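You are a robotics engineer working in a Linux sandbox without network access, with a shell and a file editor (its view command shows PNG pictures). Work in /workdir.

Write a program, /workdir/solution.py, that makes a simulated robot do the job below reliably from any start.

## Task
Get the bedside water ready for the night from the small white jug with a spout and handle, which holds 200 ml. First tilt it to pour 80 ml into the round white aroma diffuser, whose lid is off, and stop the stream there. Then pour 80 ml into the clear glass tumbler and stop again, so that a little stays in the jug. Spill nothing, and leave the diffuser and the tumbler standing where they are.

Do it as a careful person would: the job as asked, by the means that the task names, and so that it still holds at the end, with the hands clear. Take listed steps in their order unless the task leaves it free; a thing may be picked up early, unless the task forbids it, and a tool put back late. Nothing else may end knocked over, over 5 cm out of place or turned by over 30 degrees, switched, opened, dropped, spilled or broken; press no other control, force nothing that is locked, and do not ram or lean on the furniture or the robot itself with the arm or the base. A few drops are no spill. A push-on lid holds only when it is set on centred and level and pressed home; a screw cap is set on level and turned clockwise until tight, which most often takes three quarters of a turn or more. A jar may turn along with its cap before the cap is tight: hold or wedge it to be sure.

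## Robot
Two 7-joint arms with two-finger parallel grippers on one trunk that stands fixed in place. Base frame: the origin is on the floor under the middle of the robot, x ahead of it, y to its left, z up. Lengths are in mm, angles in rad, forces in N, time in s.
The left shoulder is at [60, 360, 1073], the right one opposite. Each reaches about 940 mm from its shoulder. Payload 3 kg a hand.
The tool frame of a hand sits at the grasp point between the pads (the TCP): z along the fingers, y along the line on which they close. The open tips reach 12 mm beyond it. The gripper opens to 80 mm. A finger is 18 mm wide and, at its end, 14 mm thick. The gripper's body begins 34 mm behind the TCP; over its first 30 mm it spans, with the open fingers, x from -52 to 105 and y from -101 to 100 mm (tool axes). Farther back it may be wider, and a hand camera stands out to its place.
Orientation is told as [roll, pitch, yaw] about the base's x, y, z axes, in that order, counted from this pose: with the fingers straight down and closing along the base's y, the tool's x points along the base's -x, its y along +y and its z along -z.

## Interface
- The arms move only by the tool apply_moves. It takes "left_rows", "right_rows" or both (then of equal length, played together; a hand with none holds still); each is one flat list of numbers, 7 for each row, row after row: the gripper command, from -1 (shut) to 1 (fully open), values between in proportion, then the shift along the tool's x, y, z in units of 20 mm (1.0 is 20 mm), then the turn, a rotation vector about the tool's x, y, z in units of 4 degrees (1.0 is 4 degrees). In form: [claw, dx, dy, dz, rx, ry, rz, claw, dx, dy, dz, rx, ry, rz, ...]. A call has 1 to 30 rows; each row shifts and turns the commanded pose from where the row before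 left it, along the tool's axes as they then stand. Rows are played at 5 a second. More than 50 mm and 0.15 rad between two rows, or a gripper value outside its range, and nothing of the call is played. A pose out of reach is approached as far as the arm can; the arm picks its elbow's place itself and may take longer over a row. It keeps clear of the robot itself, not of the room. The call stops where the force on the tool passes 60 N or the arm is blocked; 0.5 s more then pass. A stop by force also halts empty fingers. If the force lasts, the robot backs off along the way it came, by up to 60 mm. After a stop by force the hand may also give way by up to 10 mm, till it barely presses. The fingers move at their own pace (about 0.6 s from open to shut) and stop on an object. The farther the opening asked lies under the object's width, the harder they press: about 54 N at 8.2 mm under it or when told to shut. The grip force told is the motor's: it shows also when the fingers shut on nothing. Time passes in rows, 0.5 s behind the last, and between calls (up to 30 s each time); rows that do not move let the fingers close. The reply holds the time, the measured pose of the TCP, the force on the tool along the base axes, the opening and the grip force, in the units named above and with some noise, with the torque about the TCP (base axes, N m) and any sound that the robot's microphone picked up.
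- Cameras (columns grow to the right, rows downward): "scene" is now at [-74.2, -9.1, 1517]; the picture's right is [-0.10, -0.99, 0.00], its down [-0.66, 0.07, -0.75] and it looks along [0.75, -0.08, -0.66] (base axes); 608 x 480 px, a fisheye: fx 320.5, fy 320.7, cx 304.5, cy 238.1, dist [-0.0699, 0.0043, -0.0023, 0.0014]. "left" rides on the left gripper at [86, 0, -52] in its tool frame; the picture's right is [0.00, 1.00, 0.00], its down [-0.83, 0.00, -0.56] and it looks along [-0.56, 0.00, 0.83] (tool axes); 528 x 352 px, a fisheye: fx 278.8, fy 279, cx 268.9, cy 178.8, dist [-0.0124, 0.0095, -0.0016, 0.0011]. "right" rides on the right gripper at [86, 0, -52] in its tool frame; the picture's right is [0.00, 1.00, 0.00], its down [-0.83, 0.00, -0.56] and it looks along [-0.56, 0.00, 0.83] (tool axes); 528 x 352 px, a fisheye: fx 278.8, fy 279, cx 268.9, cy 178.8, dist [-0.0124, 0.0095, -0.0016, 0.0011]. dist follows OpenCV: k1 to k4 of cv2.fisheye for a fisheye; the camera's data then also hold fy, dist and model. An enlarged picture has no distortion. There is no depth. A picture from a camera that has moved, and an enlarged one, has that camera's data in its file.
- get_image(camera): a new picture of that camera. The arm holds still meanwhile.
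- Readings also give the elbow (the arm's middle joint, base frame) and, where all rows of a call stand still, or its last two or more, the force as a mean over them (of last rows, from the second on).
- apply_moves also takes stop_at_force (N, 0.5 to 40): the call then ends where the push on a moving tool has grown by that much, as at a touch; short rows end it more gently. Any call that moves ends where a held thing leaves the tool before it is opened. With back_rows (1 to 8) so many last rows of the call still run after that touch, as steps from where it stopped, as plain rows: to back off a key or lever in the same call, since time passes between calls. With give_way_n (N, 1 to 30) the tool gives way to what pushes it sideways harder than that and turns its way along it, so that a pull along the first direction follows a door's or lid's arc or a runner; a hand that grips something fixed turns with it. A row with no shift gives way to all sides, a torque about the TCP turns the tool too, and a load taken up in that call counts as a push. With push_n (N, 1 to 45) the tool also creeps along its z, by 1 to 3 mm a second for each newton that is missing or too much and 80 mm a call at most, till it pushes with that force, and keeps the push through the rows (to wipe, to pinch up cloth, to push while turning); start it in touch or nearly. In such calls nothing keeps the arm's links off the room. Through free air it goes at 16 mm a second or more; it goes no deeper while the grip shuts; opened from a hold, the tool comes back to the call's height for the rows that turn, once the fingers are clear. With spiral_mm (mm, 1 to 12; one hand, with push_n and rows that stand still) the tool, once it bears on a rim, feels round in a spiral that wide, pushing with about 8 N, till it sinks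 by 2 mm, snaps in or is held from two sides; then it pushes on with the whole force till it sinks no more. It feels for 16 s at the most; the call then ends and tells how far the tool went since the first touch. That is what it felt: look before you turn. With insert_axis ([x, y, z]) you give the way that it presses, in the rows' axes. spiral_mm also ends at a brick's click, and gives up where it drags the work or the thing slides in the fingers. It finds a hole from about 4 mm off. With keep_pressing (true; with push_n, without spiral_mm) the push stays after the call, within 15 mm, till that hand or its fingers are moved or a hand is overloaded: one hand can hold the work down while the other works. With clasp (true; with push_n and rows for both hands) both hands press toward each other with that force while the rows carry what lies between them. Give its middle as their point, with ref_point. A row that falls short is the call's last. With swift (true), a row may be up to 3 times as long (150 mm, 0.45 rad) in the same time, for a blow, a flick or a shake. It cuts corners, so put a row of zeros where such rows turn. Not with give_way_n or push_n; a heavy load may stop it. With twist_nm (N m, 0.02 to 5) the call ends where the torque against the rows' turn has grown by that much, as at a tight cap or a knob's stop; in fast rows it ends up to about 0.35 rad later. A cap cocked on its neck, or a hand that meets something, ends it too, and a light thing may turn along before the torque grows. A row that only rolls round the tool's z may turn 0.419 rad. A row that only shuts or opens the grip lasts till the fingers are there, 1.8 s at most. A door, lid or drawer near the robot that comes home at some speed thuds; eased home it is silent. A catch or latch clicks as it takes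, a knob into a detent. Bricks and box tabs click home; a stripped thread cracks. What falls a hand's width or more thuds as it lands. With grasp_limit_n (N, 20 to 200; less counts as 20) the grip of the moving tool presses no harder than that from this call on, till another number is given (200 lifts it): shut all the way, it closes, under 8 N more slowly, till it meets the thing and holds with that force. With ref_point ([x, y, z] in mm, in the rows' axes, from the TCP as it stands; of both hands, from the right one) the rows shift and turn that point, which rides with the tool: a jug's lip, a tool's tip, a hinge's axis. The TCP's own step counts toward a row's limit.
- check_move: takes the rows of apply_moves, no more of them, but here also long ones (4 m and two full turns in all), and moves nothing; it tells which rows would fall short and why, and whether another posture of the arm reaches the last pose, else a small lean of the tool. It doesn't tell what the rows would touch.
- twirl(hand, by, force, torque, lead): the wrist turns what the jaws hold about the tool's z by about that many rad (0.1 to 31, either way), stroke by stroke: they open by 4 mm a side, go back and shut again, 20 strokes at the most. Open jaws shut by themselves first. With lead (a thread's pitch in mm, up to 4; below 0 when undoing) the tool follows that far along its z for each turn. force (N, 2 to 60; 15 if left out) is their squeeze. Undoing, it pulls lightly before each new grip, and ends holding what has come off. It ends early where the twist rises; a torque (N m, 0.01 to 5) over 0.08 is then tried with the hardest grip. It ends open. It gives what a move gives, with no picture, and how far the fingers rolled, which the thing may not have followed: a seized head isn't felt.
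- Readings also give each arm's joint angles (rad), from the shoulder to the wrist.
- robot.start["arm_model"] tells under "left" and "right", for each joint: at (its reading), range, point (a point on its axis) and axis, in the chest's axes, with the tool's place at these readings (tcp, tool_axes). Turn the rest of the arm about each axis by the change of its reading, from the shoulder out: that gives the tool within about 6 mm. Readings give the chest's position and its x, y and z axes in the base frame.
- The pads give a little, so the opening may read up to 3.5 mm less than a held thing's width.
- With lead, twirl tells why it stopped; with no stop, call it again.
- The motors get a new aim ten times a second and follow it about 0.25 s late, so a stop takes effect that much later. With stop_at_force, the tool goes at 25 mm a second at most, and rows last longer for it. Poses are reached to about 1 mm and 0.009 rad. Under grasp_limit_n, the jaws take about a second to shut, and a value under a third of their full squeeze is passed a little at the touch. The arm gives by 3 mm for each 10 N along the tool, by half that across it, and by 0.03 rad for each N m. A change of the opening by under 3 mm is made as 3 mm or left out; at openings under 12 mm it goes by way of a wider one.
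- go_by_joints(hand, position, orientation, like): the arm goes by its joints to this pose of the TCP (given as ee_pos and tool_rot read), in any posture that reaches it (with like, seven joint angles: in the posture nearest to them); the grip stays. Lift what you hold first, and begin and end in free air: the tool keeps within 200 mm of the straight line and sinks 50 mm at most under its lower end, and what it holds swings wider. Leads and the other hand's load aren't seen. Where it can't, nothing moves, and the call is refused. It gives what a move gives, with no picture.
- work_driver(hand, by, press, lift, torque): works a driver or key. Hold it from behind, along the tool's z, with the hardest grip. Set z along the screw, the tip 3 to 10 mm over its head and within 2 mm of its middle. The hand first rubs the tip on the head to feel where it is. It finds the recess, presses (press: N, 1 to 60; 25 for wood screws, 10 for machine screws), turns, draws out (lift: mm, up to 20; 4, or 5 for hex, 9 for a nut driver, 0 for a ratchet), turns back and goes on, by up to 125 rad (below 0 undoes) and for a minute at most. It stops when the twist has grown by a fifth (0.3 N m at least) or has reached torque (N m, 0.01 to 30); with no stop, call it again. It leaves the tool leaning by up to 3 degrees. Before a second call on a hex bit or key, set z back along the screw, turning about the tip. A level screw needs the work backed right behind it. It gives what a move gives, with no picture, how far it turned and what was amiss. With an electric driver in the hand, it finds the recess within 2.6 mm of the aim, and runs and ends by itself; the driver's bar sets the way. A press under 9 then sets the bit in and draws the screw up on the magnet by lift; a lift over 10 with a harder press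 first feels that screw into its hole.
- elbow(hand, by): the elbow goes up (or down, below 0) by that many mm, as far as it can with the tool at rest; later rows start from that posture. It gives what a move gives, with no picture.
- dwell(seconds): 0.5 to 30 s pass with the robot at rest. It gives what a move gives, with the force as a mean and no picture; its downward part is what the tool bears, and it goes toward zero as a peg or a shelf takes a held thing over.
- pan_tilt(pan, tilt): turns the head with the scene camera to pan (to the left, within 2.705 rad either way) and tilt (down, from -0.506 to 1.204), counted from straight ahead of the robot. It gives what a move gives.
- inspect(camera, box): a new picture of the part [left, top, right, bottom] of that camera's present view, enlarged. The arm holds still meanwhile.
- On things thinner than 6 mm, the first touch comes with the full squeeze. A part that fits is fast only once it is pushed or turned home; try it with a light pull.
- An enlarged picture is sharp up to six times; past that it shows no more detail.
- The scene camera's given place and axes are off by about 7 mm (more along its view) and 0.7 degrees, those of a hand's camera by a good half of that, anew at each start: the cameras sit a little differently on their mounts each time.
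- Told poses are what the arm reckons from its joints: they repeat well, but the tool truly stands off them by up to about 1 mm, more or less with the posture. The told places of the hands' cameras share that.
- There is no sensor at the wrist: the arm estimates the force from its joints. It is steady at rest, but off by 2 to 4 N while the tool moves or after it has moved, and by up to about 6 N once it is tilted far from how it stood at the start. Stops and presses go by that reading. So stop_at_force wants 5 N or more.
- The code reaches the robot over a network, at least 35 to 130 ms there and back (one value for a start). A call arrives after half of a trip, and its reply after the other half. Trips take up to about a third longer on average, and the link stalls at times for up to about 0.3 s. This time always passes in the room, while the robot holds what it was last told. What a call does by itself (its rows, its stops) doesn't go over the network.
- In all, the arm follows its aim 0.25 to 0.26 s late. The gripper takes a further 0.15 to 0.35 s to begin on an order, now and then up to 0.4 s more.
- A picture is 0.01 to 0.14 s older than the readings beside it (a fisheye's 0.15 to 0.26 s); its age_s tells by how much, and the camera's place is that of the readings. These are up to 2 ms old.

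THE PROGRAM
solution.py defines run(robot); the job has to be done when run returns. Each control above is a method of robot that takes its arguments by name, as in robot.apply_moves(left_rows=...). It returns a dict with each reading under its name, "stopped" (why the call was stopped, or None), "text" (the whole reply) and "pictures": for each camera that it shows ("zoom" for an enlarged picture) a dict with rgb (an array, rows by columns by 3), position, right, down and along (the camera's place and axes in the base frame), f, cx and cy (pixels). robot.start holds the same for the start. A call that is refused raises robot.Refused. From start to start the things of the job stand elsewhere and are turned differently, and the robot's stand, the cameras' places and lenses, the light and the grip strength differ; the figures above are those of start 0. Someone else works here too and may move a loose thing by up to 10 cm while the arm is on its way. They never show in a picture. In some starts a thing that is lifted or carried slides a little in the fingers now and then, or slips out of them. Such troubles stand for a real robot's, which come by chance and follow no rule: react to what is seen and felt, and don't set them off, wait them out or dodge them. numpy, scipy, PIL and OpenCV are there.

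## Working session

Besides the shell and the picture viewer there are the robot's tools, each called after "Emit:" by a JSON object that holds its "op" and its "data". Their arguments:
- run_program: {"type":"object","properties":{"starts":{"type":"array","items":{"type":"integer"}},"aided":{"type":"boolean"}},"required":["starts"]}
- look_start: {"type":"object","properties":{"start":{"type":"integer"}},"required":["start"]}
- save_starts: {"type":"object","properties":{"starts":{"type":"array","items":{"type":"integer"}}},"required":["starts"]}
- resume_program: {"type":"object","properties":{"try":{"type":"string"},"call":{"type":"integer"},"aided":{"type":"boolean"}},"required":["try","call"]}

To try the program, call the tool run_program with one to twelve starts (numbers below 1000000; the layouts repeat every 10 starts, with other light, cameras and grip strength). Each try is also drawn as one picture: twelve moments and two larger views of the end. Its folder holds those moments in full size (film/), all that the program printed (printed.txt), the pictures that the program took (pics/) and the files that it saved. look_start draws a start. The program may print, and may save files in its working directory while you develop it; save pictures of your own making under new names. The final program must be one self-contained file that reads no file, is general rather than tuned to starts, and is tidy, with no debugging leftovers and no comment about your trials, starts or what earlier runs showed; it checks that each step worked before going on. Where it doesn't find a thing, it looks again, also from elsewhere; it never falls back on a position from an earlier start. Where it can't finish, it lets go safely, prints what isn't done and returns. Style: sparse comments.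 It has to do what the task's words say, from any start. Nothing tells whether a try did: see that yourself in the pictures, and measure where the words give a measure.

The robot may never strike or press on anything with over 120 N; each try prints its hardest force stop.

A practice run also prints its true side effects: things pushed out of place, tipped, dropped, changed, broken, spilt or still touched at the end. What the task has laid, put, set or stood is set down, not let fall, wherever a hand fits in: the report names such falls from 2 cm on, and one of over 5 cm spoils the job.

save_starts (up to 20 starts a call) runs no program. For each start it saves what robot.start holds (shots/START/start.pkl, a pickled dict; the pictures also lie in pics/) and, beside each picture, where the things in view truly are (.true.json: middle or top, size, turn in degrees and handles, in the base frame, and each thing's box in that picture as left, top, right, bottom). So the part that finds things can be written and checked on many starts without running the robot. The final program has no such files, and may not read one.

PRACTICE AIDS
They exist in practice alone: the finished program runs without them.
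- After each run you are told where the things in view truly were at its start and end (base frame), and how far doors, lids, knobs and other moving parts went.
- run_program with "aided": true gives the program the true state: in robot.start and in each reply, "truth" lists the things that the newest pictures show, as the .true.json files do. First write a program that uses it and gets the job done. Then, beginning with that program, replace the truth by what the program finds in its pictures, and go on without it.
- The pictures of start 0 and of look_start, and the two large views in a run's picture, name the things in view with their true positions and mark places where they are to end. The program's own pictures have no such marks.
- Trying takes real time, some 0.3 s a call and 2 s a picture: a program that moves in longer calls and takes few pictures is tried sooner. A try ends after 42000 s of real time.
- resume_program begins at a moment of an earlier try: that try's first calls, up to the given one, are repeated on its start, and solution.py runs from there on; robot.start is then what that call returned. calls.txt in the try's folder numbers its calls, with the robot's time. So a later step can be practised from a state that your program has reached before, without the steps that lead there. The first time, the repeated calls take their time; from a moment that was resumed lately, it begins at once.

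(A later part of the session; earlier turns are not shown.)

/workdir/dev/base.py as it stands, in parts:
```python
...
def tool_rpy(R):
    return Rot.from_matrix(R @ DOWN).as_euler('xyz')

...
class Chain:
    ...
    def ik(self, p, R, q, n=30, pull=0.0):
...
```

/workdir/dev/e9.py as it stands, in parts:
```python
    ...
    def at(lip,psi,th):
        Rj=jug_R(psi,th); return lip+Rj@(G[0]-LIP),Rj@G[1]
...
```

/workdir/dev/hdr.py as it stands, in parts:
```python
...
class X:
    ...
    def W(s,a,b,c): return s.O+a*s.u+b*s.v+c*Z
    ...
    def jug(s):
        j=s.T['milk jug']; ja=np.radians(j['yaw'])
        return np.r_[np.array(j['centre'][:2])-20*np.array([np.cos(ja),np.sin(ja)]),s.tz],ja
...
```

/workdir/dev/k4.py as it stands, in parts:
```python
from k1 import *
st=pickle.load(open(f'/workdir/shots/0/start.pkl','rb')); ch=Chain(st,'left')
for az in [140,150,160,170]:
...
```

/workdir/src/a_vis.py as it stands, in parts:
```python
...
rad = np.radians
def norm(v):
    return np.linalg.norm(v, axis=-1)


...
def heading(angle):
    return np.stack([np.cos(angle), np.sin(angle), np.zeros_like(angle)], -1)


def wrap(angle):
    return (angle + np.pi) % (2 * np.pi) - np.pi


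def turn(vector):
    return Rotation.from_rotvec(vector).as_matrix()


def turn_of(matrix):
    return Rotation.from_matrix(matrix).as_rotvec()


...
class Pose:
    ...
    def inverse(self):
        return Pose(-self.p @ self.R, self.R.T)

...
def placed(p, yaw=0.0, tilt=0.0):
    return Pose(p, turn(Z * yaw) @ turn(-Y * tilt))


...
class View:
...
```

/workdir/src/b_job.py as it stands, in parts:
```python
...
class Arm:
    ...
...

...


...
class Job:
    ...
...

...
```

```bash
    peak = (found[:, 1:-1] >= found[:, :-2]) & (found[:, 1:-1] > found[:, 2:])
    best = np.argmax(peak * found[:, 1:-1] / (1 + (t[1:-1] / reach) ** 2), 1)
    rows = np.arange(len(points))
    a, b, c = (found[rows, best + k] for k in range(3))
    between = np.clip((a - c) / (2 * (a - 2 * b + c) - 1e-9), -0.5, 0.5)
    return t[best + 1] + step * between, b * peak[rows, best]


def fit(view, shape, pose, freedom, reaches, hidden=None, pivot=ZERO):
    """Moves the pose till its outline lies on the picture's edges; freedom is along and about x, y, z.
    Returns the pose and the share of the outline that found an edge."""
    start, change, freedom = pose, np.zeros(6), np.asarray(freedom, float)
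    pixel = view.pixel(pose.p)
    tolerance = 0.3 + 0.5 * pixel
    for reach in reaches:
        points, normals, kinds = outline(view, shape, pose, hidden)
        if len(points) < 12:
            return start, 0.0
        offset, strength = nearest_edges(view, points, normals, kinds, reach + pixel)
        J = np.hstack([normals, np.cross(points - pose(pivot), normals)]) * freedom
        target = offset + J @ change
        for slack in (1, 0.6, 0.4, 0.25, 0.25):
            miss = (target - J @ change) / max(reach * slack, tolerance)
            weight = strength / (strength + 0.08) / (1 + miss ** 2) ** 2 / (3 * tolerance) ** 2
            change = np.linalg.solve((J.T * weight) @ J + np.eye(6), (J.T * weight) @ target)
        shift, spin = np.split(change * freedom, 2)
        pose = Pose(start(pivot) + shift, turn(spin) @ start.R) * Pose(-pivot)
    return pose, float(np.mean((np.abs(target - J @ change) < 1.5 * tolerance) & (strength > 0.03)))


def best_fit(fits, least):
    pose, share = max(fits, key=lambda found: found[1])
    return pose if share >= least else None


def locate(view, shape, guesses, span, swing=0.0, rise=0.0, hidden=None):
    """Pose of a standing thing near one of the guesses, turned by up to swing, higher or lower by up to
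    rise; None if the picture doesn't show it."""
    shifts, fits = grid(span, 4.5), []
    for guess in guesses:
        score = np.max([scan(view, shape, placed(guess.p, guess.yaw + a), shifts, 3.6, hidden)
                        for a in spread(swing, rad(36))], 0)
        for shift in peaks(score, shifts, 2 + span // 100, 20):
            poses = [placed(guess.p + shift + h * Z, guess.yaw + a)
                     for a in spread(swing, rad(7.5)) for h in spread(rise, 8)]
            fits += [fit(view, shape, pose, [6, 6, rise, 0, 0, min(swing, 0.2)], (5, 3, 2, 1), hidden)
                     for pose in search(view, shape, poses, 10, 2, hidden)[:5]]
    return best_fit(fits, 0.62)


def find_top(view, height):
    """The wooden table top: the pose of its middle and its side's length, or None."""
    places = np.array([500, 0, height]) + grid(700, 4)
    tint = np.log(view.colour(places) / np.percentile(view.raw[::6, ::6], 85, (0, 1)) + 0.02)
    red, yellow = -np.diff(tint).T
    wood = (0.05 < red) & (red < 0.7) & (yellow > 0.15) & (tint[:, 1] > -1.3) & view.shows(places)
    wood = cv2.morphologyEx(wood.reshape(351, 351).astype(np.uint8), cv2.MORPH_OPEN, np.ones((3, 3)))
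    labels = cv2.connectedComponents(cv2.dilate(wood, np.ones((13, 13))))[1].ravel() * wood.ravel()
    areas = np.bincount(labels, minlength=2)[1:]
    if areas.max() < 2000:
        return None
    middle, sides, angle = cv2.minAreaRect(places[labels == np.argmax(areas) + 1, :2].astype(np.float32))
    return placed([*middle, height], rad(angle)), np.mean(sides)


def camera_offset(shots):
    """Where the hand's camera truly sits against its told place, from how it sees the finger pads."""
    sight = unit(np.array([86.0, 0, -52]))
    shifts = (grid(13, 1.3, Y, np.cross(Y, sight)) + spread(14, 2)[:, None, None] * sight).reshape(-1, 3)
    shots = [(View(picture), pads_shape(gap), tool) for picture, tool, gap in shots]
    rough = shifts[np.argmax(sum(scan(view, pads, tool, shifts @ tool.R.T, 1.0) for view, pads, tool in shots))]
    found = [fit(view, pads, tool * Pose(rough), [9, 9, 9, 0, 0, 0], (1.2, 0.8, 0.5))[0].inverse()(tool.p)
             for view, pads, tool in shots]
    return np.mean(found, 0)


def find_display(view, diffuser):
    places = diffuser.p + 22 * Z + grid(160, 2)
    white = np.median(view.colour(diffuser(50 * heading(spread(np.pi, 0.1)) + 112 * Z)), 0)
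    tint = np.log(view.colour(places) / white + 0.05)
    green = np.clip(tint[:, 1] - tint[:, ::2].max(1), -0.03, 0.08) * (tint[:, 1] > -1.0)
    green = cv2.GaussianBlur(green.reshape(161, 161), (0, 0), 5).ravel()
    poses = [placed(p, a) for p in peaks(green, places, 4, 30) for a in spread(np.pi / 2, rad(7.5))]
    return fit(view, display_shape, search(view, display_shape, poses, 9, 1.5)[0], [3, 3, 0, 0, 0, 0.1], (2, 1))[0]


# The display's digits 0 to 9, each as 13 rows of 9 ink levels.
E
sed -n '/^DIGITS = (/,/^)/p' dev/a_vis_old.py >> src/a_vis.py && cat >> src/a_vis.py <<'E'
GLYPHS = [cv2.resize(np.array(list(d), np.float32).reshape(13, 9), (27, 39), interpolation=cv2.INTER_CUBIC)
          for d in DIGITS]


def read_display(view, display):
    """The grams that the scale shows, or None."""
    x, y = np.meshgrid(np.arange(-20, 7.5, 0.264), np.arange(9.5, -6, -0.264))
    best, grams = 0.86, None
    for way in (1, -1):
        ink = -view.colour(display(way * (x[..., None] * X + y[..., None] * Y)), 0.5).mean(-1)
        match = np.array([cv2.matchTemplate(ink, glyph, cv2.TM_CCOEFF_NORMED) for glyph in GLYPHS])
        room = match.shape[2] - 54
        match = np.array([match[:, :, k:k + room].reshape(10, -1) for k in (0, 27, 54)])
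        match = match[:, :, np.argmax(match.max(1).sum(0))]
        if match.max(1).min() > best:
            best, grams = match.max(1).min(), int(match.argmax(1) @ [100, 10, 1])
    return grams


def tumbler_content(view, tumbler, hidden):
    """The water in the tumbler by the height of its surface, or None."""
    levels = np.arange(20, 60, 0.25)
    score = [scan(view, water_shape(level), tumbler, ZERO[None], 0.6, hidden)[0] for level in levels]
    return 3.8 * (levels[np.argmax(score)] - 13.2) if max(score) > 0.2 else None
E
cat > src/b_job.py <<'E'


# ---------------------------------------------------------------- arms

DOWN = np.diag([-1.0, 1.0, -1.0])
OPEN, AJAR, SHUT = 1.0, -0.5, -1.0


class Trouble(Exception):
    pass


class Arm:
    def __init__(self, robot, side):
        self.robot, self.side, self.claw = robot, side, OPEN
        self.read(robot.start)

    def read(self, reply):
        turned = Rotation.from_euler('xyz', reply[self.side + '_tool_rot']).as_matrix()
        self.tool = Pose(reply[self.side + '_ee_pos'], turned @ DOWN)
        self.gap = reply[self.side + '_finger_gap']

    def play(self, rows, **options):
        """Returns why the arm was stopped, or None."""
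        rows = np.insert(np.vstack([rows, np.zeros(6)]), 0, self.claw, 1)
        for i in range(0, len(rows), 30):
            reply = self.robot.apply_moves(**{self.side + '_rows': rows[i:i + 30].ravel().tolist()}, **options)
            self.read(reply)
            if reply['stopped']:
                return reply['stopped']
        return None

    def move(self, *poses, step=35, **options):
        rows = []
        for last, pose in zip((self.tool, *poses), poses):
            shift, spin = (pose.p - last.p) @ last.R, turn_of(last.R.T @ pose.R)
            n = int(max(norm(shift) / step, norm(spin) / 0.145)) + 1
            rows += [np.r_[shift @ turn(spin * i / n) / 20, spin / rad(4)] / n for i in range(n)]
        return self.play(rows, **options)

    def go(self, *poses, **options):
        stopped = self.move(*poses, **options)
        if stopped or not self.tool.near(poses[-1], 8, 0.06):
            raise Trouble(f'the {self.side} hand did not arrive: {stopped or "out of reach"}')

    def glide(self, path, rows):
        """Follows path(s) from s = 0 to 1 with a soft start and end."""
        s = np.arange(1, rows + 1) / rows
        self.go(*map(path, s * s * (3 - 2 * s)), step=49)

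    def grip(self, claw):
        self.claw = claw
        self.play(np.zeros((2, 6)))

    def wait(self, seconds):
        self.read(self.robot.dwell(seconds=seconds))


# ---------------------------------------------------------------- pouring

FILL, DOSE = 200.0, 80.0
TAIL = 2.5      # still runs out while the jug tips back
LIP = np.array([-37.0, 0, 100])
NECK = 86 * Z

# From the side, one finger through the handle, where the jug's weight wedges it against the fingers.
HANDLE_GRASP = Pose([64.5, 3, 46.5], turn(Y * rad(36)) @ np.column_stack([Z, -X, -Y]))

# The water that the jug keeps at each tilt.
TILTS = rad([37, 53.5, 56.5, 59.3, 62.2, 65, 68, 71.1, 74.3, 77.3, 80.7, 83.3, 86.5, 89.5])
KEPT = np.array([200, 147, 138, 125, 110, 94, 80, 67, 53, 43, 35, 27, 20, 14])

HAND_BODY = np.array([(x, y, z) for x in (-32, 0, 32) for y in range(-100, 101, 10) for z in (-34, -55, -80)]
                     + [(-55, y, z) for y in (-20, 20) for z in (-34, -70)])


def kept_at(tilt):
    return np.interp(tilt, TILTS, KEPT)


def tilt_for(water):
    return np.interp(water, KEPT[::-1], TILTS[::-1])


def pouring(vessel, profile, yaw, tilt, hold, clear=11.0):
    """The jug's lowest pose with its lip over the vessel's mouth that keeps jug and hand clear of it."""
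    jug = placed(14 * heading(yaw), yaw, tilt) * Pose(-LIP)
    z = np.linspace(0, 100, 26)
    front = np.column_stack([-spline(JUG_WALL)(z) - np.clip(z - 82, 0, None) / 3, 0 * z, z])
    points = jug(np.vstack([front, spread(27, 6)[:, None] * X, hold.inverse()(HAND_BODY)]))
    z = np.linspace(profile[0, 1], profile[-1, 1], 30)
    radii = np.r_[spline(profile)(z), np.linspace(profile[-1, 0], 0, 15)]
    heights = np.r_[z, np.full(15, z[-1] + 2)]
    apart = np.abs(norm(points[:, None, :2]) - radii)
    rise = heights - points[:, 2:] + np.sqrt(np.clip(clear ** 2 - apart ** 2, 0, None))
    return jug + (vessel.p + rise[apart < clear].max() * Z)


# ---------------------------------------------------------------- the job

SHAPES = {'jug': jug_shape, 'diffuser': diffuser_shape, 'tumbler': tumbler_shape}

# Profile, bearing of the jug's handle against the table, and tilt for each row of the pour.
VESSELS = {'diffuser': (GLOBE, rad(148), rad(3.8)), 'tumbler': (GLASS, rad(180), rad(2.9))}

PARKED = {'left': Pose([430, 190, 1090], DOWN), 'right': Pose([460, -300, 1060], DOWN)}
HEAD_AIMS = [(-0.1, 0.95), (0.25, 0.85), (-0.45, 0.85)]
LOOKOUTS = [[(75, -105, 260), (33, 55, 230)], [(33, 95, 280), (50, -50, 230)]]     # in the table's frame
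BEDSIDE_HEIGHT = 500    # where the search begins; the hand's camera then measures it
FREE_DEPTH = 130        # an upright hand stays this near the front edge, clear of the fan


class Job:
    def __init__(self, robot):
        self.robot = robot
        self.arm, self.other = Arm(robot, 'right'), Arm(robot, 'left')
        self.table = None       # middle of the top's front edge, x inward
        self.at = {}
        self.wide = self.display = self.tare = None
        self.mount = self.head_error = ZERO
        self.home = None
        self.hold = None        # the jug in the tool's frame, while it is held by the handle
        self.leave = None       # how to get the hand off the jug
        self.water = FILL
        self.poured = dict.fromkeys(VESSELS, 0.0)
        self.to_fill = list(VESSELS)
        self.seen_in_tumbler = None
        self.put_back = False

    # Looking

    def picture(self, camera):
        return self.robot.get_image(camera=camera)['pictures'][camera]

    def shot(self):
        return self.picture('right'), self.arm.tool, self.arm.gap

    def hand_view(self, shot=None):
        picture, tool, gap = shot or self.shot()
        return View(picture, tool.R @ self.mount), behind_fingers(tool, gap)

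    def head_view(self, point, half=50):
        middle = np.clip(self.wide.project(point), half, self.wide.size - half).astype(int)
        reply = self.robot.inspect(camera='scene', box=np.r_[middle - half, middle + half].tolist())
        return View(reply['pictures']['zoom'], self.head_error)

    def survey(self):
        """Finds the table with the head's camera, and returns the things that it shows on it."""
        self.head_error, seen = ZERO, None
        for pan, tilt in HEAD_AIMS:
            self.robot.pan_tilt(pan=pan, tilt=tilt)
            self.arm.wait(0.5)
            self.wide = View(self.picture('scene'))
            top = find_top(self.wide, BEDSIDE_HEIGHT)
            if top is None:
                continue
            view = self.head_view(top[0].p + 30 * Z, 110)
            middle, side = find_top(view, BEDSIDE_HEIGHT) or top
            yaws = middle.yaw + np.arange(4) * np.pi / 2
            from_shoulder = middle.p - self.robot.start['arm_model']['right']['point'][0]
            self.table = placed(middle.p, yaws[np.argmax(heading(yaws) @ from_shoulder)]) * Pose(-side / 2 * X)
            seen = {name: locate(view, shape, [middle], 270, np.pi * (name == 'jug'))
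                    for name, shape in SHAPES.items()}
            if all(seen.values()):
                break
        if seen is None:
            raise Trouble('the table was not found')
        return seen

    def find(self, name, guess, shots):
        """Looks for a thing near the guess, then all over the table; returns its pose and the view."""
        tries = [(shot, [self.table * Pose([x, y, 0]) for x in (70, 200) for y in (-140, 0, 140)], 75, np.pi, 3)
                 for shot in shots]
        if guess:
            nearest = sorted(shots, key=lambda shot: norm(shot[1].p - guess.p))
            tries = [(shot, [guess], 25, 0.15, 16) for shot in nearest] + tries
        for shot, guesses, span, swing, rise in tries:
            view, hidden = self.hand_view(shot)
            pose = locate(view, SHAPES[name], guesses, span, swing * (name == 'jug'), rise, hidden)
            if pose and view.shows(pose(70 * Z)):
                return pose, view
        return None

    def measure(self, seen):
        """Takes the things' places and the table's height from the hand's camera."""
        found = dict.fromkeys(SHAPES)
        self.arm.go(self.overhead(self.table([50, -120, 400])))
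        for places in LOOKOUTS:
            shots = []
            for place in places:
                self.arm.go(self.overhead(self.table(place)))
                shots.append(self.shot())
            self.mount = camera_offset(shots)
            found = {name: found[name] or self.find(name, seen[name], shots) for name in found}
            if all(found.values()):
                break
        else:
            raise Trouble('not found: ' + ', '.join(name for name in found if not found[name]))
        height = np.median([pose.p[2] for pose, _ in found.values()])
        for name, (pose, view) in found.items():
            sight = pose(70 * Z) - view.pos
            self.at[name] = pose + sight * (height - pose.p[2]) / sight[2]
        errors = [self.at[name].p - pose.p for name, pose in seen.items() if pose]
        errors = [error for error in errors if norm(error) < 40]
        self.head_error = np.median(errors, 0) if errors else (height - BEDSIDE_HEIGHT) * Z
        self.table += self.head_error

    def check_jug(self):
        """Measures the standing jug again from where the hand is now."""
        for _ in range(2):
            view, hidden = self.hand_view()
            jug = locate(view, held_jug_shape, [self.at['jug']], 9, 0.15, 3, hidden)
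            if jug:
                self.at['jug'] = jug
                return jug
        raise Trouble('the jug is not where it was')

    def track(self):
        """Measures how the jug sits in the fingers, and returns its pose."""
        seat = HANDLE_GRASP.p
        for slides in ([0, 4], [-6, 0, 6, 12, 18]):
            view, hidden = self.hand_view()
            starts = [self.arm.tool * self.hold * placed(seat, 0, rad(a)) * Pose(-seat) for a in slides]
            jug = best_fit([fit(view, held_jug_shape, start, [3, 3, 3, 0.1, 0.1, 0.1], (8, 5, 3, 1.5, 0.7),
                                hidden, seat) for start in starts], 0.6)
            if jug:
                self.hold = self.arm.tool.inverse() * jug
                return jug
        raise Trouble('the jug is not seen in the fingers')

    # Moving the jug by its neck

    def overhead(self, point, bearing=np.pi, lean=0.0):
        """Fingers down; the camera's side points along the bearing, counted from the table's x."""
        return placed(point, self.table.yaw + bearing + np.pi, lean) * Pose(ZERO, DOWN)

    def depth(self, pose):
        return self.table.inverse()(pose.p)[0]

    def neck_grasp(self, jug, goal):
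        """The hand's bearings for taking and for leaving the jug, and its lean."""
        handle, wanted = (wrap(pose.yaw - self.table.yaw - np.pi / 2) + np.pi / 2 for pose in (jug, goal))
        lean = rad(np.clip((self.depth(jug) - FREE_DEPTH) / 2, 0, 25))
        take = rad(np.arange(125, 321))
        leave = np.clip(take + (wanted - handle) * (lean < 0.1), take[0], take[-1])
        skew = np.abs(wrap(2 * (take - handle))) / 2
        cost = 20 * np.clip(skew - rad(35), 0, None) + 0.5 * skew + np.abs(take + wanted - handle - leave)
        for pose, bearing in ((jug, take), (goal, leave)):
            reach = self.depth(pose) + 100 * np.abs(bearing - np.pi).clip(0, 0.75)
            cost += np.clip(reach - FREE_DEPTH, 0, None) / 20
        best = np.argmin(cost)
        return take[best], leave[best], lean

    def shift_jug(self, goal):
        for _ in range(4):
            jug = self.at['jug']
            if jug.near(goal, 8, 0.12):
                return
            take, leave, lean = self.neck_grasp(jug, goal)
            above = self.overhead(jug(NECK), take, lean) * Pose(-40 * Z)
            self.arm.go(above + self.table.R @ [-30, 0, 50], above)
            self.leave = self.leave_neck
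            jug = self.check_jug()
            self.home = self.home or jug
            grasp = self.overhead(jug(NECK), take, lean)
            self.arm.go(grasp * Pose(-35 * Z), grasp, step=10, stop_at_force=15)
            self.arm.grip(SHUT)
            if not 52 < self.arm.gap < 70:
                raise Trouble("the fingers missed the jug's neck")

            end = np.r_[goal.p[:2], jug.p[2]]
            roomy = end if self.depth(goal) < self.depth(jug) else jug.p
            way = [(jug.p, take), *((roomy, a) for a in np.linspace(take, leave, 4)), (end, leave)]
            self.arm.go(*(self.overhead(p + NECK + 7 * Z, a, lean) for p, a in way), step=8)
            self.at['jug'] = placed(end, jug.yaw + leave - take)
            self.let_go()
            self.check_jug()
        raise Trouble('the jug did not get to its place')

    def leave_neck(self):
        if self.arm.claw == SHUT:
            self.arm.move(self.arm.tool + (self.at['jug'](NECK) - self.arm.tool.p) * Z, step=4)
            self.arm.grip(OPEN)
        above = self.arm.tool * Pose(-40 * Z)
        self.arm.go(above, above + self.table.R @ [-30, 0, 65])

    # Holding the jug by its handle

    def handover(self):
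        """A free place at the front edge, where the hand can get at the handle from the side."""
        places = self.table([(44, y, 0) for y in range(-150, 151, 5)])
        room = np.minimum(norm(places - self.at['tumbler'].p) - 130, norm(places - self.at['diffuser'].p) - 197)
        return placed(places[np.argmax(np.minimum(room, 0))], self.table.yaw + rad(135))

    def take_handle(self):
        jug = self.at['jug']
        self.home = self.home or jug
        high = jug.p + self.table.R @ [-30, 0, 230]
        beside = jug * HANDLE_GRASP * Pose(-70 * Z)
        self.arm.claw = AJAR
        self.arm.go(self.overhead(high), self.overhead(high, rad(135)))
        self.arm.go(beside + 150 * Z)
        self.arm.go(beside + 20 * Z, step=25)
        grasp = self.check_jug() * HANDLE_GRASP
        self.leave = self.leave_handle
        self.arm.go(grasp * Pose(-50 * Z), grasp, step=8, stop_at_force=15)
        jug = self.check_jug()
        if not self.arm.tool.near(jug * HANDLE_GRASP, 6, 0.15):
            raise Trouble('the handle is not between the fingers')
        self.arm.grip(SHUT)
        if not 5 < self.arm.gap < 13:
            raise Trouble('the fingers missed the handle')
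        self.hold = self.arm.tool.inverse() * jug
        jug = self.track()
        self.at['jug'] = placed(jug.p, jug.yaw)
        self.carry(self.at['jug'] + 105 * Z, 8)
        self.track()

    def carry(self, goal, rows, bow=ZERO):
        start = self.arm.tool * self.hold
        shift, spin = goal(LIP) - start(LIP), turn_of(goal.R @ start.R.T)
        to_tool = Pose(-LIP) * self.hold.inverse()
        self.arm.glide(lambda s: Pose(start(LIP) + s * shift + 4 * s * (1 - s) * bow, turn(s * spin) @ start.R)
                       * to_tool, rows)

    def leave_handle(self):
        if self.hold:
            stand = self.at['jug']
            self.carry(stand + 90 * Z, 10)
            self.carry(stand + 8 * Z, 7)
            with suppress(Trouble):
                self.track()
            self.arm.move((stand + -0.5 * Z) * self.hold.inverse(), step=3, stop_at_force=15)
            if not self.to_fill:
                view, hidden = self.hand_view()
                self.seen_in_tumbler = tumbler_content(view, self.at['tumbler'], hidden)
            self.hold = None
        self.arm.grip(AJAR)
        beside = self.at['jug'] * HANDLE_GRASP * Pose(-70 * Z)
        beside = self.arm.tool * Pose(self.arm.tool.inverse()(beside.p) * Z)
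        self.arm.go(beside, step=14)
        self.leave = None
        high = self.at['jug'].p + self.table.R @ [-30, 0, 230]
        self.arm.go(beside + 150 * Z, self.overhead(high, rad(135)))
        self.arm.claw = OPEN

    # Pouring

    def pour_pose(self, name, tilt):
        profile, bearing, _ = VESSELS[name]
        return pouring(self.at[name], profile, self.table.yaw + bearing, tilt, self.hold)

    def tip(self, name, tilt, pace):
        start = (self.arm.tool * self.hold).tilt
        self.arm.glide(lambda s: self.pour_pose(name, start + s * (tilt - start)) * self.hold.inverse(),
                       max(2, round(abs(tilt - start) / pace)))

    def vessel_view(self, name):
        return self.head_view(self.at[name].p + self.table.R @ [-35, 10, 90])

    def approach(self, name):
        """Brings the spout over the vessel, and makes sure that the vessel is still there."""
        ready = self.pour_pose(name, tilt_for(self.water) - rad(18))
        distance = norm(ready(LIP) - (self.arm.tool * self.hold)(LIP))
        bow = self.table.R @ [-45, 0, 10] if name == 'tumbler' else ZERO
        self.carry(ready, 5 + round(distance / 48), bow)
        hidden = behind_load(self.arm.tool, self.track())
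        for _ in range(2):
            view = self.vessel_view(name)
            pose = locate(view, SHAPES[name], [self.at[name]], 0, hidden=hidden, least=0.55)
            if pose and pose.near(self.at[name], 10, np.pi):
                return view
        raise Trouble(f'the {name} is not where it was')

    def weigh(self, expected):
        """The water in the diffuser by the scale, or None if it shows nothing believable."""
        for _ in range(3 if self.tare else 0):
            grams = read_display(self.vessel_view('diffuser'), self.display)
            if grams and abs(grams - self.tare - expected) < 60:
                return grams - self.tare
        return None

    def book(self, name, left):
        """Notes that the jug's water went down to what is left, and what the vessel got."""
        expected = self.poured[name] + self.water - left
        weighed = self.weigh(expected) if name == 'diffuser' else None
        self.poured[name] = expected if weighed is None else weighed
        self.water = left

    def fill(self, name):
        view = self.approach(name)
        if name == 'diffuser':
            self.display = find_display(view, self.at[name])
            self.tare = self.tare or read_display(view, self.display)
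        try:
            for _ in range(8):
                missing = DOSE - TAIL - self.poured[name]
                if missing < 2.6 or self.water < KEPT[-1] + 2:
                    break
                portion = missing if missing < 12 else 0.7 * missing
                self.tip(name, tilt_for(self.water - portion), VESSELS[name][2])
                self.arm.wait(0.8)
                self.book(name, min(self.water, kept_at(self.track().tilt)))
        finally:
            left = min(self.water, kept_at((self.arm.tool * self.hold).tilt))
            self.tip(name, rad(25), rad(5.2))
            self.arm.wait(0.5)
            self.book(name, left - TAIL)
        self.to_fill.remove(name)
        self.track()

    # The whole

    def let_go(self):
        if self.leave:
            self.leave()
            self.leave = None

    def park(self):
        self.let_go()
        for arm in (self.other, self.arm):
            goal, tool = PARKED[arm.side], arm.tool
            if tool.near(goal, 10, 0.1):
                continue
            if self.table and tool.p[2] < self.table.p[2] + 380:
                way = [Pose([*tool.p[:2], self.table.p[2] + 380], tool.R), self.overhead(self.table([30, 0, 400]))]
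            else:
                way = [Pose([*tool.p[:2], max(tool.p[2], 970)], tool.R)]
            arm.claw = OPEN
            arm.go(*way, goal, step=45)

    def return_jug(self):
        home = self.home + min(0, FREE_DEPTH - self.depth(self.home)) * self.table.R[:, 0]
        for name, (profile, _, _) in VESSELS.items():
            if np.any(norm(home([ZERO, 65 * X]) - self.at[name].p) < profile[:, 0].max() + np.array([45, 15])):
                raise Trouble(f"the {name} stands in the jug's place")
        self.shift_jug(home)
        self.put_back = True

    def work(self):
        self.park()
        self.measure(self.survey())
        if self.to_fill:
            self.shift_jug(self.handover())
            self.take_handle()
            while self.to_fill:
                self.fill(self.to_fill[0])
            self.let_go()
            self.check_jug()
        self.return_jug()

    def report(self):
        for name, amount in self.poured.items():
            verdict = 'Done' if name not in self.to_fill and abs(amount - DOSE) <= 8 else 'NOT DONE'
            print(f'{verdict}: {amount:.0f} of {DOSE:.0f} ml poured into the {name}')
        if self.seen_in_tumbler is not None:
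            print(f'The level in the tumbler shows about {self.seen_in_tumbler:.0f} ml')
        if not self.put_back:
            print('NOT DONE: the jug was not put back')


def attempt(robot, action, times):
    for _ in range(times):
        try:
            action()
            return True
        except (Trouble, robot.Refused) as trouble:
            print('Interrupted:', trouble)
    return False


def run(robot):
    job = Job(robot)
    attempt(robot, job.work, 5)
    if not attempt(robot, job.park, 3):
        print('NOT DONE: the hand is not clear of the table')
    job.report()
E
python - <<'E'
s=open('/workdir/src/a_vis.py').read()
s=s.replace("import cv2\n","from contextlib import suppress\n\nimport cv2\n",1)
s=s.replace("rise=0.0, hidden=None):","rise=0.0, hidden=None, least=0.62):").replace("best_fit(fits, 0.62)","best_fit(fits, least)")
s=s.replace("peaks(score, shifts, 2 + span // 100, 20)","peaks(score, shifts, 1 + (span + 80) // 100, 20)")
open('/workdir/src/a_vis.py','w').write(s)
s=open('/workdir/dev/pv.py').read()
s=s.replace("outline(s,p,view,hidden)","outline(view,s,p,hidden)").replace("from mont import mont","from mont import mont\nimport time\ndeg=np.degrees")
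open('/workdir/dev/pv.py','w').write(s)
import pickle
st=pickle.load(open('/workdir/shots/3/start.pkl','rb')); print(st['arm_model']['right']['point'][:2], [k for k in st])
E
cat > dev/q5.py <<'E'
from pv import *
from base import hook
qs=[]
bf=V.best_fit
def best_fit2(fits,least):
    qs.append(max(f[1] for f in fits)); return bf(fits,least)
V.best_fit=best_fit2
for s in range(20,30):
    B=getlog(f'014_start{s}')
    tz,D,G,ty=truths(B); J=tjug(B['park:scene'],tz); F=placed(D.p,ty)*Pose([97,229,0])
    v=View(B['table:scene:zoom']['pic']); mid,side=find_top(v,500)
    off=camera_offset([(B[t]['pic'],B[t]['tool'],B[t]['gap']) for t in ('A:right','B:right')])
    print(s,off,round(side))
    def hv(tag):
        e=B[tag+':right']; return View(e['pic'],e['tool'].R@off),behind_fingers(e['tool'],e['gap'])
    for name,shape,true,tag in (('J',jug_shape,J,'A'),('D',diffuser_shape,D,'B'),('G',tumbler_shape,G,'A')):
        t=time.time()
        P=locate(v,shape,[mid],270,np.pi*(name=='J'))
        w,h=hv(tag)
        P2=locate(w,shape,[P],25,.15*(name=='J'),16,h)
        out=f'{qs[-2]:.2f} {qs[-1]:.2f}'
        if name=='D' or (name=='G' and 'T40:scene:zoom' in B):
            e=B[('P20' if name=='D' else 'T40')+':scene:zoom']; vv=View(e['pic'],P2.p-P.p)
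            h=behind_load(e['tool'],e['tool']*Pose(*hook()).inverse())
            P3=locate(vv,shape,[P2+[4,3,0]],0,hidden=h,least=.55); out+=f' chk {qs[-1]:.2f} {norm(P3.p-P2.p):.1f}'
            if name=='D': out+=f' {read_display(vv,find_display(vv,P2))}'
            else:
                w,h=hv('S0'); out+=f' level {tumbler_content(w,G,h)}'
        print('  ',name,P2.p-true.p,round(deg(wrap(P2.yaw-true.yaw)),1) if name=='J' else '',out,f'{time.time()-t:.1f}s')
    o=''
    for tag in 'D','E','E2','F','G0':
        w,h=hv(tag); T=tjug(B[tag+':right'],tz); t=time.time()
        P=locate(w,held_jug_shape,[placed(T.p+[3,-3,1],T.yaw+.05)],9,.15,3,h)
        o+=f' {tag} {qs[-1]:.2f} {norm((P.p-T.p)[:2]):.1f} z{P.p[2]-tz:.1f} a{deg(wrap(P.yaw-T.yaw)):.1f} |'
    print('  ',o,f'{time.time()-t:.1f}s')
E
cd dev; OMP_NUM_THREADS=1 python q5.py
```

```text
[[60.0, -360.0, 0.0], [60.0, -360.0, 0.0]] ['stopped', 'text', 'clock', 'left_ee_pos', 'left_tool_rot', 'left_force', 'left_ft_torque', 'left_finger_gap', 'left_grip_force', 'left_joint angles', 'left_elbow', 'right_ee_pos', 'right_tool_rot', 'right_force', 'right_ft_torque', 'right_finger_gap', 'right_grip_force', 'right_joint angles', 'right_elbow', 'chest position', 'chest axes', 'head pan, tilt', 'pictures', 'arm_model']
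20 [ 1.44 -4.08 -3.59] 451
   J [ 0.48 -0.08 -0.35] -0.6 0.91 0.98 4.0s
   D [-1.64 -1.93 -0.47]  0.94 0.90 chk 0.82 0.3 264 0.6s
   G [ 0.18 -0.11 -0.81]  0.86 0.84 0.4s
    D 0.94 0.5 z0.1 a-0.4 | E 0.91 0.8 z-1.0 a-0.4 | E2 0.98 0.9 z0.5 a0.1 | F 0.91 0.6 z0.7 a0.2 | G0 0.96 0.4 z-0.1 a-0.4 | 0.1s
21 [-0.97  1.   11.49] 450
   J [-0.18 -0.06  1.8 ] -0.4 0.92 0.94 3.9s
   D [1.06 0.64 0.62]  0.93 0.93 chk 0.77 0.1 264 0.6s
   G [0.82 0.32 2.69]  0.90 0.91 chk 0.97 0.4 level 79.99 0.5s
    D 0.91 0.4 z-0.2 a-0.7 | E 0.94 1.0 z-0.3 a-0.2 | E2 0.94 0.3 z-0.1 a-0.3 | F 0.95 0.6 z-1.4 a-0.5 | G0 0.98 0.3 z-0.9 a-0.4 | 0.1s
22 [-3.38 -2.48  9.2 ] 447
   J [ 0.19  0.78 -1.  ] 0.0 0.90 0.97 3.9s
   D [-1.58 -1.43  0.51]  0.96 0.93 chk 0.74 0.5 264 0.6s
   G [-1.52 -0.45 -0.93]  0.97 0.82 chk 0.77 0.9 level 79.03999999999999 0.5s
    D 0.95 0.7 z-0.4 a-0.1 | E 0.93 2.3 z-0.5 a0.5 | E2 0.94 2.2 z-0.3 a0.5 | F 0.88 2.5 z-0.8 a0.7 | G0 0.92 1.6 z-0.5 a0.6 | 0.1s
23 [-1.85 -2.68  5.95] 455
   J [-1.13  1.29  1.31] -0.4 0.87 0.95 3.9s
   D [1.65 0.24 3.49]  0.84 0.95 chk 0.77 1.1 264 0.6s
   G [-1.72  0.48  1.55]  0.96 0.78 0.4s
    D 0.94 2.4 z2.0 a1.3 | E 0.91 0.7 z1.6 a-0.3 | E2 0.95 1.8 z1.4 a-0.1 | F 0.90 0.8 z-0.1 a0.5 | G0 0.91 0.4 z0.8 a-0.2 | 0.1s
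24 [-0.38  2.49 -1.27] 449
   J [-0.27 -2.    0.3 ] 0.2 0.95 0.97 4.1s
   D [ 1.27 -0.57  2.75]  0.94 0.93 chk 0.78 0.4 264 0.5s
   G [-0.85 -1.6  -0.31]  0.90 0.83 chk 0.96 0.7 level 71.44 0.5s
    D 0.96 1.5 z0.9 a-0.3 | E 0.89 1.7 z1.8 a0.3 | E2 0.95 1.3 z1.1 a0.6 | F 0.93 1.1 z1.3 a0.7 | G0 0.96 1.1 z0.7 a0.2 | 0.1s
25 [-0.88 -0.19  1.75] 448
   J [-0.45 -1.43  0.18] 0.1 0.97 0.96 3.8s
   D [ 0.36 -0.9   2.24]  0.98 0.92 chk 0.80 0.4 264 0.6s
   G [-1.68 -3.76  3.74]  0.97 0.92 chk 0.94 1.2 level 78.09 0.5s
    D 0.90 1.0 z0.4 a-0.0 | E 0.96 2.3 z0.2 a-0.1 | E2 0.95 1.7 z0.3 a0.0 | F 0.93 2.5 z-0.8 a-0.1 | G0 0.90 1.4 z0.0 a-0.2 | 0.1s
26 [ 4.44 -1.47 -2.63] 450
   J [-0.81 -1.19  0.38] -0.0 0.92 0.98 3.8s
   D [-1.51 -3.82  0.02]  0.94 0.94 chk 0.74 0.2 264 0.6s
   G [-2.55 -3.39  1.4 ]  0.95 0.80 chk 0.93 0.7 level 82.84 0.5s
    D 0.95 2.0 z0.4 a0.1 | E 0.90 0.7 z0.5 a-0.1 | E2 0.94 2.5 z-0.2 a-0.3 | F 0.95 2.0 z-0.1 a0.8 | G0 0.92 0.8 z-0.3 a0.2 | 0.1s
27 [2.87 3.19 2.86] 443
   J [1.11 1.09 0.99] -0.2 0.96 0.93 3.9s
   D [-0.02 -0.09  2.09]  0.98 0.93 chk 0.85 0.8 264 0.6s
   G [-1.09 -2.54  4.37]  0.92 0.97 chk 1.00 1.2 level 52.44 0.5s
    D 0.94 0.8 z0.9 a-0.3 | E 0.95 0.8 z-0.2 a0.3 | E2 0.94 0.6 z0.5 a0.8 | F 0.93 0.4 z0.2 a0.6 | G0 0.92 0.5 z0.5 a0.1 | 0.1s
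28 [ 2.24  2.73 -2.33] 445
   J [-0.4  -2.51  0.76] -0.5 0.94 0.96 4.0s
   D [-0.05 -1.83 -0.65]  0.98 0.91 chk 0.78 0.4 264 0.6s
   G [-0.77 -3.93  0.68]  0.90 0.81 0.4s
    D 0.91 0.4 z0.1 a-0.3 | E 0.94 1.1 z-0.7 a-0.4 | E2 0.92 3.1 z0.4 a-0.0 | F 0.95 1.5 z0.2 a0.5 | G0 0.91 0.2 z-0.8 a-0.1 | 0.1s
29 [3.44 0.74 0.56] 448
   J [-0.54  0.47  0.15] -0.3 0.95 0.98 3.7s
   D [-0.86  1.91 -0.8 ]  0.95 0.93 chk 0.84 0.5 264 0.6s
   G [-0.69 -0.63  1.17]  0.93 0.88 chk 0.99 0.5 level 78.09 0.5s
    D 0.94 1.1 z0.4 a-0.4 | E 0.96 1.6 z-1.7 a-0.5 | E2 0.98 1.6 z0.0 a-0.3 | F 0.90 2.1 z-0.2 a-0.4 | G0 0.94 1.8 z0.2 a-0.5 | 0.1s
```

```bash
cd /workdir && cat > dev/z_log.py <<'E'


import pickle as _pk
_LOG=[]; _S={'clock':0,'T':{}}
def _tr(*a): open('trace.txt','a').write(f"{_S['clock']:6.1f} "+' '.join(str(np.round(x,2)) if isinstance(x,(float,np.ndarray)) else str(x) for x in a)+'\n')
class _Proxy:
    def __init__(s,r): s._r=r; s.start=r.start; s.Refused=r.Refused
    def __getattr__(s,n):
        def call(**kw):
            r=getattr(s._r,n)(**kw)
            if 'clock' in r: _S['clock']=r['clock']; _S['r']={k:v for k,v in r.items() if k.startswith('right')}
            if r.get('stopped'): _tr('STOP',r['stopped'])
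            if n=='apply_moves' and 'right_rows' in kw: _tr('  move',len(kw['right_rows'])//7,r['right_joint angles'],'F',r['right_force'],'gap',r['right_finger_gap'],r['right_grip_force'])
            for t in r.get('truth') or []: _S['T'][t['name']]=t
            for k,p in (r.get('pictures') or {}).items():
                import sys; f=sys._getframe(); names=[]
                while f and f.f_code.co_name!='work': names.append(f.f_code.co_name); f=f.f_back
                names=[x for x in names if x not in('call','picture','shot','hand_view','head_view','vessel_view','w')][:4]
                p=dict(p); p['rgb']=cv2.imencode('.png',p['rgb'])[1]
                _LOG.append(dict(tag=f"{len(_LOG)}:{'/'.join(names[::-1])}:{k}",pic=p,truth=r.get('truth'),r=_S.get('r'),clock=_S['clock'],state={a:_pk.loads(_pk.dumps(_plain(getattr(_S['job'],a)))) for a in('at','table','mount','head_error','hold','display','poured','water')}))
            return r
        return call
def _plain(x):
    if isinstance(x,Pose): return (x.p,x.R)
    if isinstance(x,dict): return {k:_plain(v) for k,v in x.items()}
    return x
_bf=best_fit
def best_fit(fits,least):
    _S['q']=round(max(f[1] for f in fits),2); _tr('  q',_S['q']); return _bf(fits,least)
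def _after(name,fn):
    old=getattr(Job,name)
    def w(self,*a,**k):
        out=old(self,*a,**k); fn(self,out,*a); return out
    setattr(Job,name,w)
def _track(j,jug):
    g=j.hold.inverse(); t=_S['T'].get('milk jug',{})
    _tr('track tilt',np.degrees(jug.tilt),'true',t.get('tilt'),'seat',np.round(g.p,1),'rot',np.round(np.degrees(turn_of(g.R@HANDLE_GRASP.R.T)),1),'q',_S['q'],'gap',j.arm.gap)
_after('track',_track)
_after('__init__',lambda j,o,*a:_S.update(job=j))
_after('book',lambda j,o,name,*a:_tr('book',name,j.poured[name],'left',j.water))
_after('check_jug',lambda j,o:_tr('jug',np.round(j.table.inverse()(o.p),1),np.degrees(wrap(o.yaw-j.table.yaw)),'q',_S['q']))
_after('measure',lambda j,o,*a:_tr('measure',j.table.p,np.degrees(j.table.yaw),{k:np.round(v.p,1).tolist() for k,v in j.at.items()},j.head_error,j.mount))
_run=run
def run(robot):
    try:
        _run(_Proxy(robot)); j=_S['job']
        j.head_view(j.table([90,90,40])); j.head_view(j.table([130,-90,50]))
    finally: _pk.dump(_LOG,open('log.pkl','wb'))
E
cat > dev/fake2.py <<'E'
"""Kinematic stand-in with ideal perception, to exercise the program's logic."""
import sys,os,pickle,types
sys.path.insert(0,'/workdir/dev')
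import numpy as np
from base import Chain,tool_rpy
def load(extra=''):
    m=types.ModuleType('sol'); exec(compile(open('/workdir/src/a_vis.py').read()+open('/workdir/src/b_job.py').read()+extra,'sol','exec'),m.__dict__); return m
class Fake:
    Refused=RuntimeError
    def __init__(s,m,n,events=()):
        import json,glob
        s.m=m; s.start=pickle.load(open(f'/workdir/shots/{n}/start.pkl','rb')); s.r={k:v for k,v in s.start.items() if k!='pictures'}
        T={t['name']:t for f in glob.glob(f'/workdir/shots/{n}/pics/*true.json') for t in json.load(open(f))['things']}
        L=pickle.load(open(f'/workdir/runs/014_start{20+n%10}/log.pkl','rb')); T={t['name']:t for t in L[0]['truth']}
        tz=T['tumbler']['foot_top_z'][0]; a=m.rad(T['milk jug']['yaw']); P=lambda k:np.r_[T[k]['centre'][:2],tz]
        s.W={'jug':m.placed(P('milk jug')-19*m.heading(a),a),'diffuser':m.placed(P('aroma diffuser')),'tumbler':m.placed(P('tumbler'))}
        s.mid=m.placed(P('aroma diffuser'),m.rad(T['aroma diffuser']['yaw']+180))*m.Pose([29,104,0]); s.E=s.mid*m.Pose([-225,0,0])
        s.hold=None; s.water=200; s.got={'diffuser':0,'tumbler':0,'spill':0}; s.events=list(events); s.calls=0; s.path=[]
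        s.chain=Chain(s.start,'right'); s.q=np.array(s.start['right_joint angles']); s.worst=0; s.qs=[]
        names={m.jug_shape:'jug',m.held_jug_shape:'jug',m.diffuser_shape:'diffuser',m.tumbler_shape:'tumbler'}
        def locate(view,shape,guesses,span,*a,**k):
            p=s.W[names[shape]]; m.best_fit([(p,.9)],0); return p if any(np.abs(g.p-p.p)[:2].max()<span+12 for g in guesses) else None
        m.locate=locate; m.find_top=lambda v,h:(s.mid,450); m.camera_offset=lambda x:np.zeros(3); m.fit=lambda *a:(s.W['jug'],.9)
        m.find_display=lambda *a:s.mid; m.read_display=lambda *a:264+round(s.got['diffuser']); m.tumbler_content=lambda *a:s.got['tumbler']; m.View.shows=lambda *a:True
    def apply_moves(s,**kw):
        m=s.m; s.calls+=1
        for c,name,p,a in s.events:
            if c==s.calls: s.W[name]=s.E*m.placed([*p,0],m.rad(a))
        for h in('left','right'):
            if h+'_rows' in kw:
                rows=np.array(kw[h+'_rows']).reshape(-1,7); assert 1<=len(rows)<=30
                T=m.Pose(s.r[h+'_ee_pos'],m.Rotation.from_euler('xyz',s.r[h+'_tool_rot']).as_matrix()@m.DOWN); s.r=dict(s.r)
                for r in rows:
                    assert np.linalg.norm(r[1:4])*20<50 and np.linalg.norm(r[4:])*np.radians(4)<.15
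                    T=T*m.Pose(r[1:4]*20,m.turn(r[4:]*m.rad(4)))
                    s.r['clock']+=max(.2,np.linalg.norm(r[1:4])*20/25 if 'stop_at_force' in kw else 0)
                    if h=='right':
                        s.q,e=s.chain.ik(T.p,T.R,s.q,6); s.worst=max(s.worst,e); s.qs.append(s.q); s.path.append((s.E.inverse()*T,s.E.inverse()*s.W['jug'],s.calls,s.r['right_finger_gap']))
                        if r[0]==-1:
                            if s.hold is None: s.hold=T.inverse()*s.W['jug']
                            s.W['jug']=T*s.hold; s.r['right_finger_gap']=61 if s.hold.inverse().p[0]<20 else 8.5
                            left=min(s.water,m.kept_at(s.W['jug'].tilt)); lip=s.W['jug'](m.LIP)
                            k=[n for n in('diffuser','tumbler') if m.norm((lip-s.W[n].p)[:2])<25]+['spill']; s.got[k[0]]+=s.water-left; s.water=left
                        else: s.hold=None; s.r['right_finger_gap']=40+40*r[0]
        s.r['clock']+=.6
        return s.r
    def pan_tilt(s,**k): return s.r
    def dwell(s,seconds): s.r['clock']+=seconds; return s.r
    def get_image(s,camera): return dict(pictures={camera:s.start['pictures'][camera]})
    def inspect(s,camera,box): return dict(pictures={'zoom':s.start['pictures'][camera]})
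def go(n,events=(),extra=''):
    m=load(extra); f=Fake(m,n,events); j0=f.W['jug']; m.run(f); q=np.array(f.qs)
    print('  ->',n,{k:round(v) for k,v in f.got.items()},'t',round(f.r['clock']),'calls',f.calls,'ik',round(f.worst,1),'q7',q[:,6].min().round(2),q[:,6].max().round(2),'jug',np.round(f.W['jug'].p-j0.p),round(np.degrees(m.wrap(f.W['jug'].yaw-j0.yaw))))
    return f
if __name__=='__main__':
    os.makedirs('/tmp/f',exist_ok=True); os.chdir('/tmp/f')
    if os.path.exists('trace.txt'): os.remove('trace.txt')
    go(0,extra=open('/workdir/dev/z_log.py').read())
    for n in (1,4,8): go(n)
    go(0,[(6,'jug',(175,20),80)]); go(1,[(6,'jug',(120,40),265)]); go(3,[(20,'tumbler',(60,130),0)])
E
OMP_NUM_THREADS=1 python dev/fake2.py; grep -v -e '  q ' -e '  move' /tmp/f/trace.txt | cut -c1-110
```

```text
Interrupted: the left hand did not arrive: out of reach
Interrupted: the left hand did not arrive: out of reach
Interrupted: the left hand did not arrive: out of reach
Interrupted: the left hand did not arrive: out of reach
Interrupted: the left hand did not arrive: out of reach
Interrupted: the left hand did not arrive: out of reach
Interrupted: the left hand did not arrive: out of reach
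Interrupted: the left hand did not arrive: out of reach
NOT DONE: the hand is not clear of the table
NOT DONE: 0 of 80 ml poured into the diffuser
NOT DONE: 0 of 80 ml poured into the tumbler
NOT DONE: the jug was not put backTraceback (most recent call last):
  File "/workdir/dev/fake2.py", line 58, in <module>
    go(0,extra=open('/workdir/dev/z_log.py').read())
    ~~^^^^^^^^^^^^^^^^^^^^^^^^^^^^^^^^^^^^^^^^^^^^^^
  File "/workdir/dev/fake2.py", line 52, in go
    m=load(extra); f=Fake(m,n,events); j0=f.W['jug']; m.run(f); q=np.array(f.qs)
                                                      ~~~~~^^^
  File "sol", line 957, in run
TypeError: 'NoneType' object is not callable
grep: /tmp/f/trace.txt: No such file or directory
```

```bash
cd /workdir && python - <<'E'
s=open('dev/fake2.py').read()
s=s.replace("        s.r['clock']+=.6\n","                s.r[h+'_ee_pos']=list(T.p); s.r[h+'_tool_rot']=list(tool_rpy(T.R))\n        s.r['clock']+=.6\n")
open('dev/fake2.py','w').write(s)
E
wc -l src/*.py; OMP_NUM_THREADS=1 python dev/fake2.py; grep -v -e '  q ' -e '  move' /tmp/f/trace.txt | cut -c1-70
```

```text
  433 src/a_vis.py
  477 src/b_job.py
  910 total
Done: 77 of 80 ml poured into the diffuser
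Done: 80 of 80 ml poured into the tumbler
The level in the tumbler shows about 80 ml
  -> 0 {'diffuser': 77, 'tumbler': 80, 'spill': 0} t 107 calls 42 ik 0.1 q7 -2.82 0.72 jug [-0. -0. -1.] 0
Done: 77 of 80 ml poured into the diffuser
Done: 80 of 80 ml poured into the tumbler
The level in the tumbler shows about 80 ml
  -> 1 {'diffuser': 77, 'tumbler': 80, 'spill': 0} t 99 calls 42 ik 0.2 q7 -0.85 0.74 jug [-0.  0. -1.] 0
Done: 77 of 80 ml poured into the diffuser
Done: 80 of 80 ml poured into the tumbler
The level in the tumbler shows about 80 ml
  -> 4 {'diffuser': 77, 'tumbler': 80, 'spill': 0} t 98 calls 42 ik 0.1 q7 -0.87 0.76 jug [ 0. -0. -0.] 0
Done: 77 of 80 ml poured into the diffuser
Done: 80 of 80 ml poured into the tumbler
The level in the tumbler shows about 80 ml
  -> 8 {'diffuser': 77, 'tumbler': 80, 'spill': 0} t 108 calls 42 ik 0.1 q7 -2.41 0.93 jug [-0.  0. -0.] 0
Interrupted: the jug is not where it was
Done: 77 of 80 ml poured into the diffuser
Done: 80 of 80 ml poured into the tumbler
The level in the tumbler shows about 80 ml
  -> 0 {'diffuser': 77, 'tumbler': 80, 'spill': 0} t 134 calls 55 ik 0.1 q7 -2.82 0.72 jug [59. 10. -0.] 80
Done: 77 of 80 ml poured into the diffuser
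Done: 80 of 80 ml poured into the tumbler
The level in the tumbler shows about 80 ml
  -> 1 {'diffuser': 77, 'tumbler': 80, 'spill': 0} t 119 calls 50 ik 0.2 q7 -1.65 0.74 jug [ 21. -18.  -0.] 87
Interrupted: the tumbler is not where it was
Interrupted: the tumbler stands in the jug's place
Interrupted: the tumbler stands in the jug's place
Interrupted: the tumbler stands in the jug's place
Interrupted: the tumbler stands in the jug's place
Done: 77 of 80 ml poured into the diffuser
Done: 80 of 80 ml poured into the tumbler
The level in the tumbler shows about 80 ml
NOT DONE: the jug was not put back
  -> 3 {'diffuser': 77, 'tumbler': 80, 'spill': 0} t 178 calls 71 ik 0.2 q7 -2.74 0.93 jug [  2. -51.  -1.] 135
  10.7 measure [ 417.01 -259.32  500.  ] 40.0 {'jug': [444.4, -170.2, 
  12.3 jug [78.3 50.6  0. ] 0.0 q 0.9
  26.1 jug [44. 25.  0.] 135.0 q 0.9
  36.9 jug [44. 25.  0.] 135.0 q 0.9
  40.8 jug [44. 25.  0.] 135.0 q 0.9
  42.0 track tilt 0.0 true None seat [64.5  3.  46.5] rot [0. 0. 0.] q
  44.4 track tilt 0.0 true None seat [64.5  3.  46.5] rot [ 0.  0. -0.
  46.8 track tilt 19.0 true None seat [64.5  3.  46.5] rot [0. 0. 0.] 
  50.2 track tilt 53.92 true None seat [64.5  3.  46.5] rot [-0.  0.  
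  50.2 book diffuser 54 left 145.75
  52.2 track tilt 58.37 true None seat [64.5  3.  46.5] rot [0. 0. 0.]
  52.2 book diffuser 71 left 129.3
  54.2 track tilt 59.73 true None seat [64.5  3.  46.5] rot [-0. -0. -
  54.2 book diffuser 77 left 122.8
  56.9 book diffuser 77 left 120.3
  56.9 track tilt 25.0 true None seat [64.5  3.  46.5] rot [0. 0. 0.] 
  59.9 track tilt 42.21 true None seat [64.5  3.  46.5] rot [0. 0. 0.]
  63.5 track tilt 71.32 true None seat [64.5  3.  46.5] rot [0. 0. 0.]
  63.5 book tumbler 54.25 left 66.05
  65.5 track tilt 75.27 true None seat [64.5  3.  46.5] rot [0. 0. 0.]
  65.5 book tumbler 70.52 left 49.78
  67.5 track tilt 77.38 true None seat [64.5  3.  46.5] rot [0. 0. 0.]
  67.5 book tumbler 77.5 left 42.8
  70.8 book tumbler 80.0 left 40.3
  70.8 track tilt 25.0 true None seat [64.5  3.  46.5] rot [ 0.  0. -0
  75.8 track tilt -0.0 true None seat [64.5  3.  46.5] rot [0. 0. 0.] 
  84.8 jug [44.  25.  -0.5] 135.0 q 0.9
  90.4 jug [44.  25.  -0.5] 135.0 q 0.9
 104.2 jug [78.3 50.6 -0.5] 0.0 q 0.9
```

```bash
cd /workdir && python - <<'E'
import re,pickle
for s in range(20,30):
    q=[eval(re.findall(r'\[[^\]]*\]',l)[1]) for l in open(f'runs/014_start{s}/moves.txt') if 'right' in l]
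    print(s,min(x[6] for x in q),end='; ')
print(pickle.load(open('shots/0/start.pkl','rb'))['arm_model']['right']['range'])
s=open('src/b_job.py').read()
s=s.replace("""                raise Trouble(f"the {name} stands in the jug's place")
""","""                print(f"The {name} now stands in the jug's place")
                return
""")
open('src/b_job.py','w').write(s)
E
cat src/a_vis.py src/b_job.py dev/z_log.py > solution.py
```

```text
20 -1.682; 21 -0.744; 22 -1.571; 23 -1.684; 24 -0.644; 25 -0.749; 26 -1.709; 27 -1.871; 28 -1.873; 29 -1.817; [[-2.86234, 2.86234], [-1.72788, 1.72788], [-2.86234, 2.86234], [0.10472, 3.03687], [-2.86234, 2.86234], [-0.57596, 3.12414], [-3.64774, 2.07694]]
```

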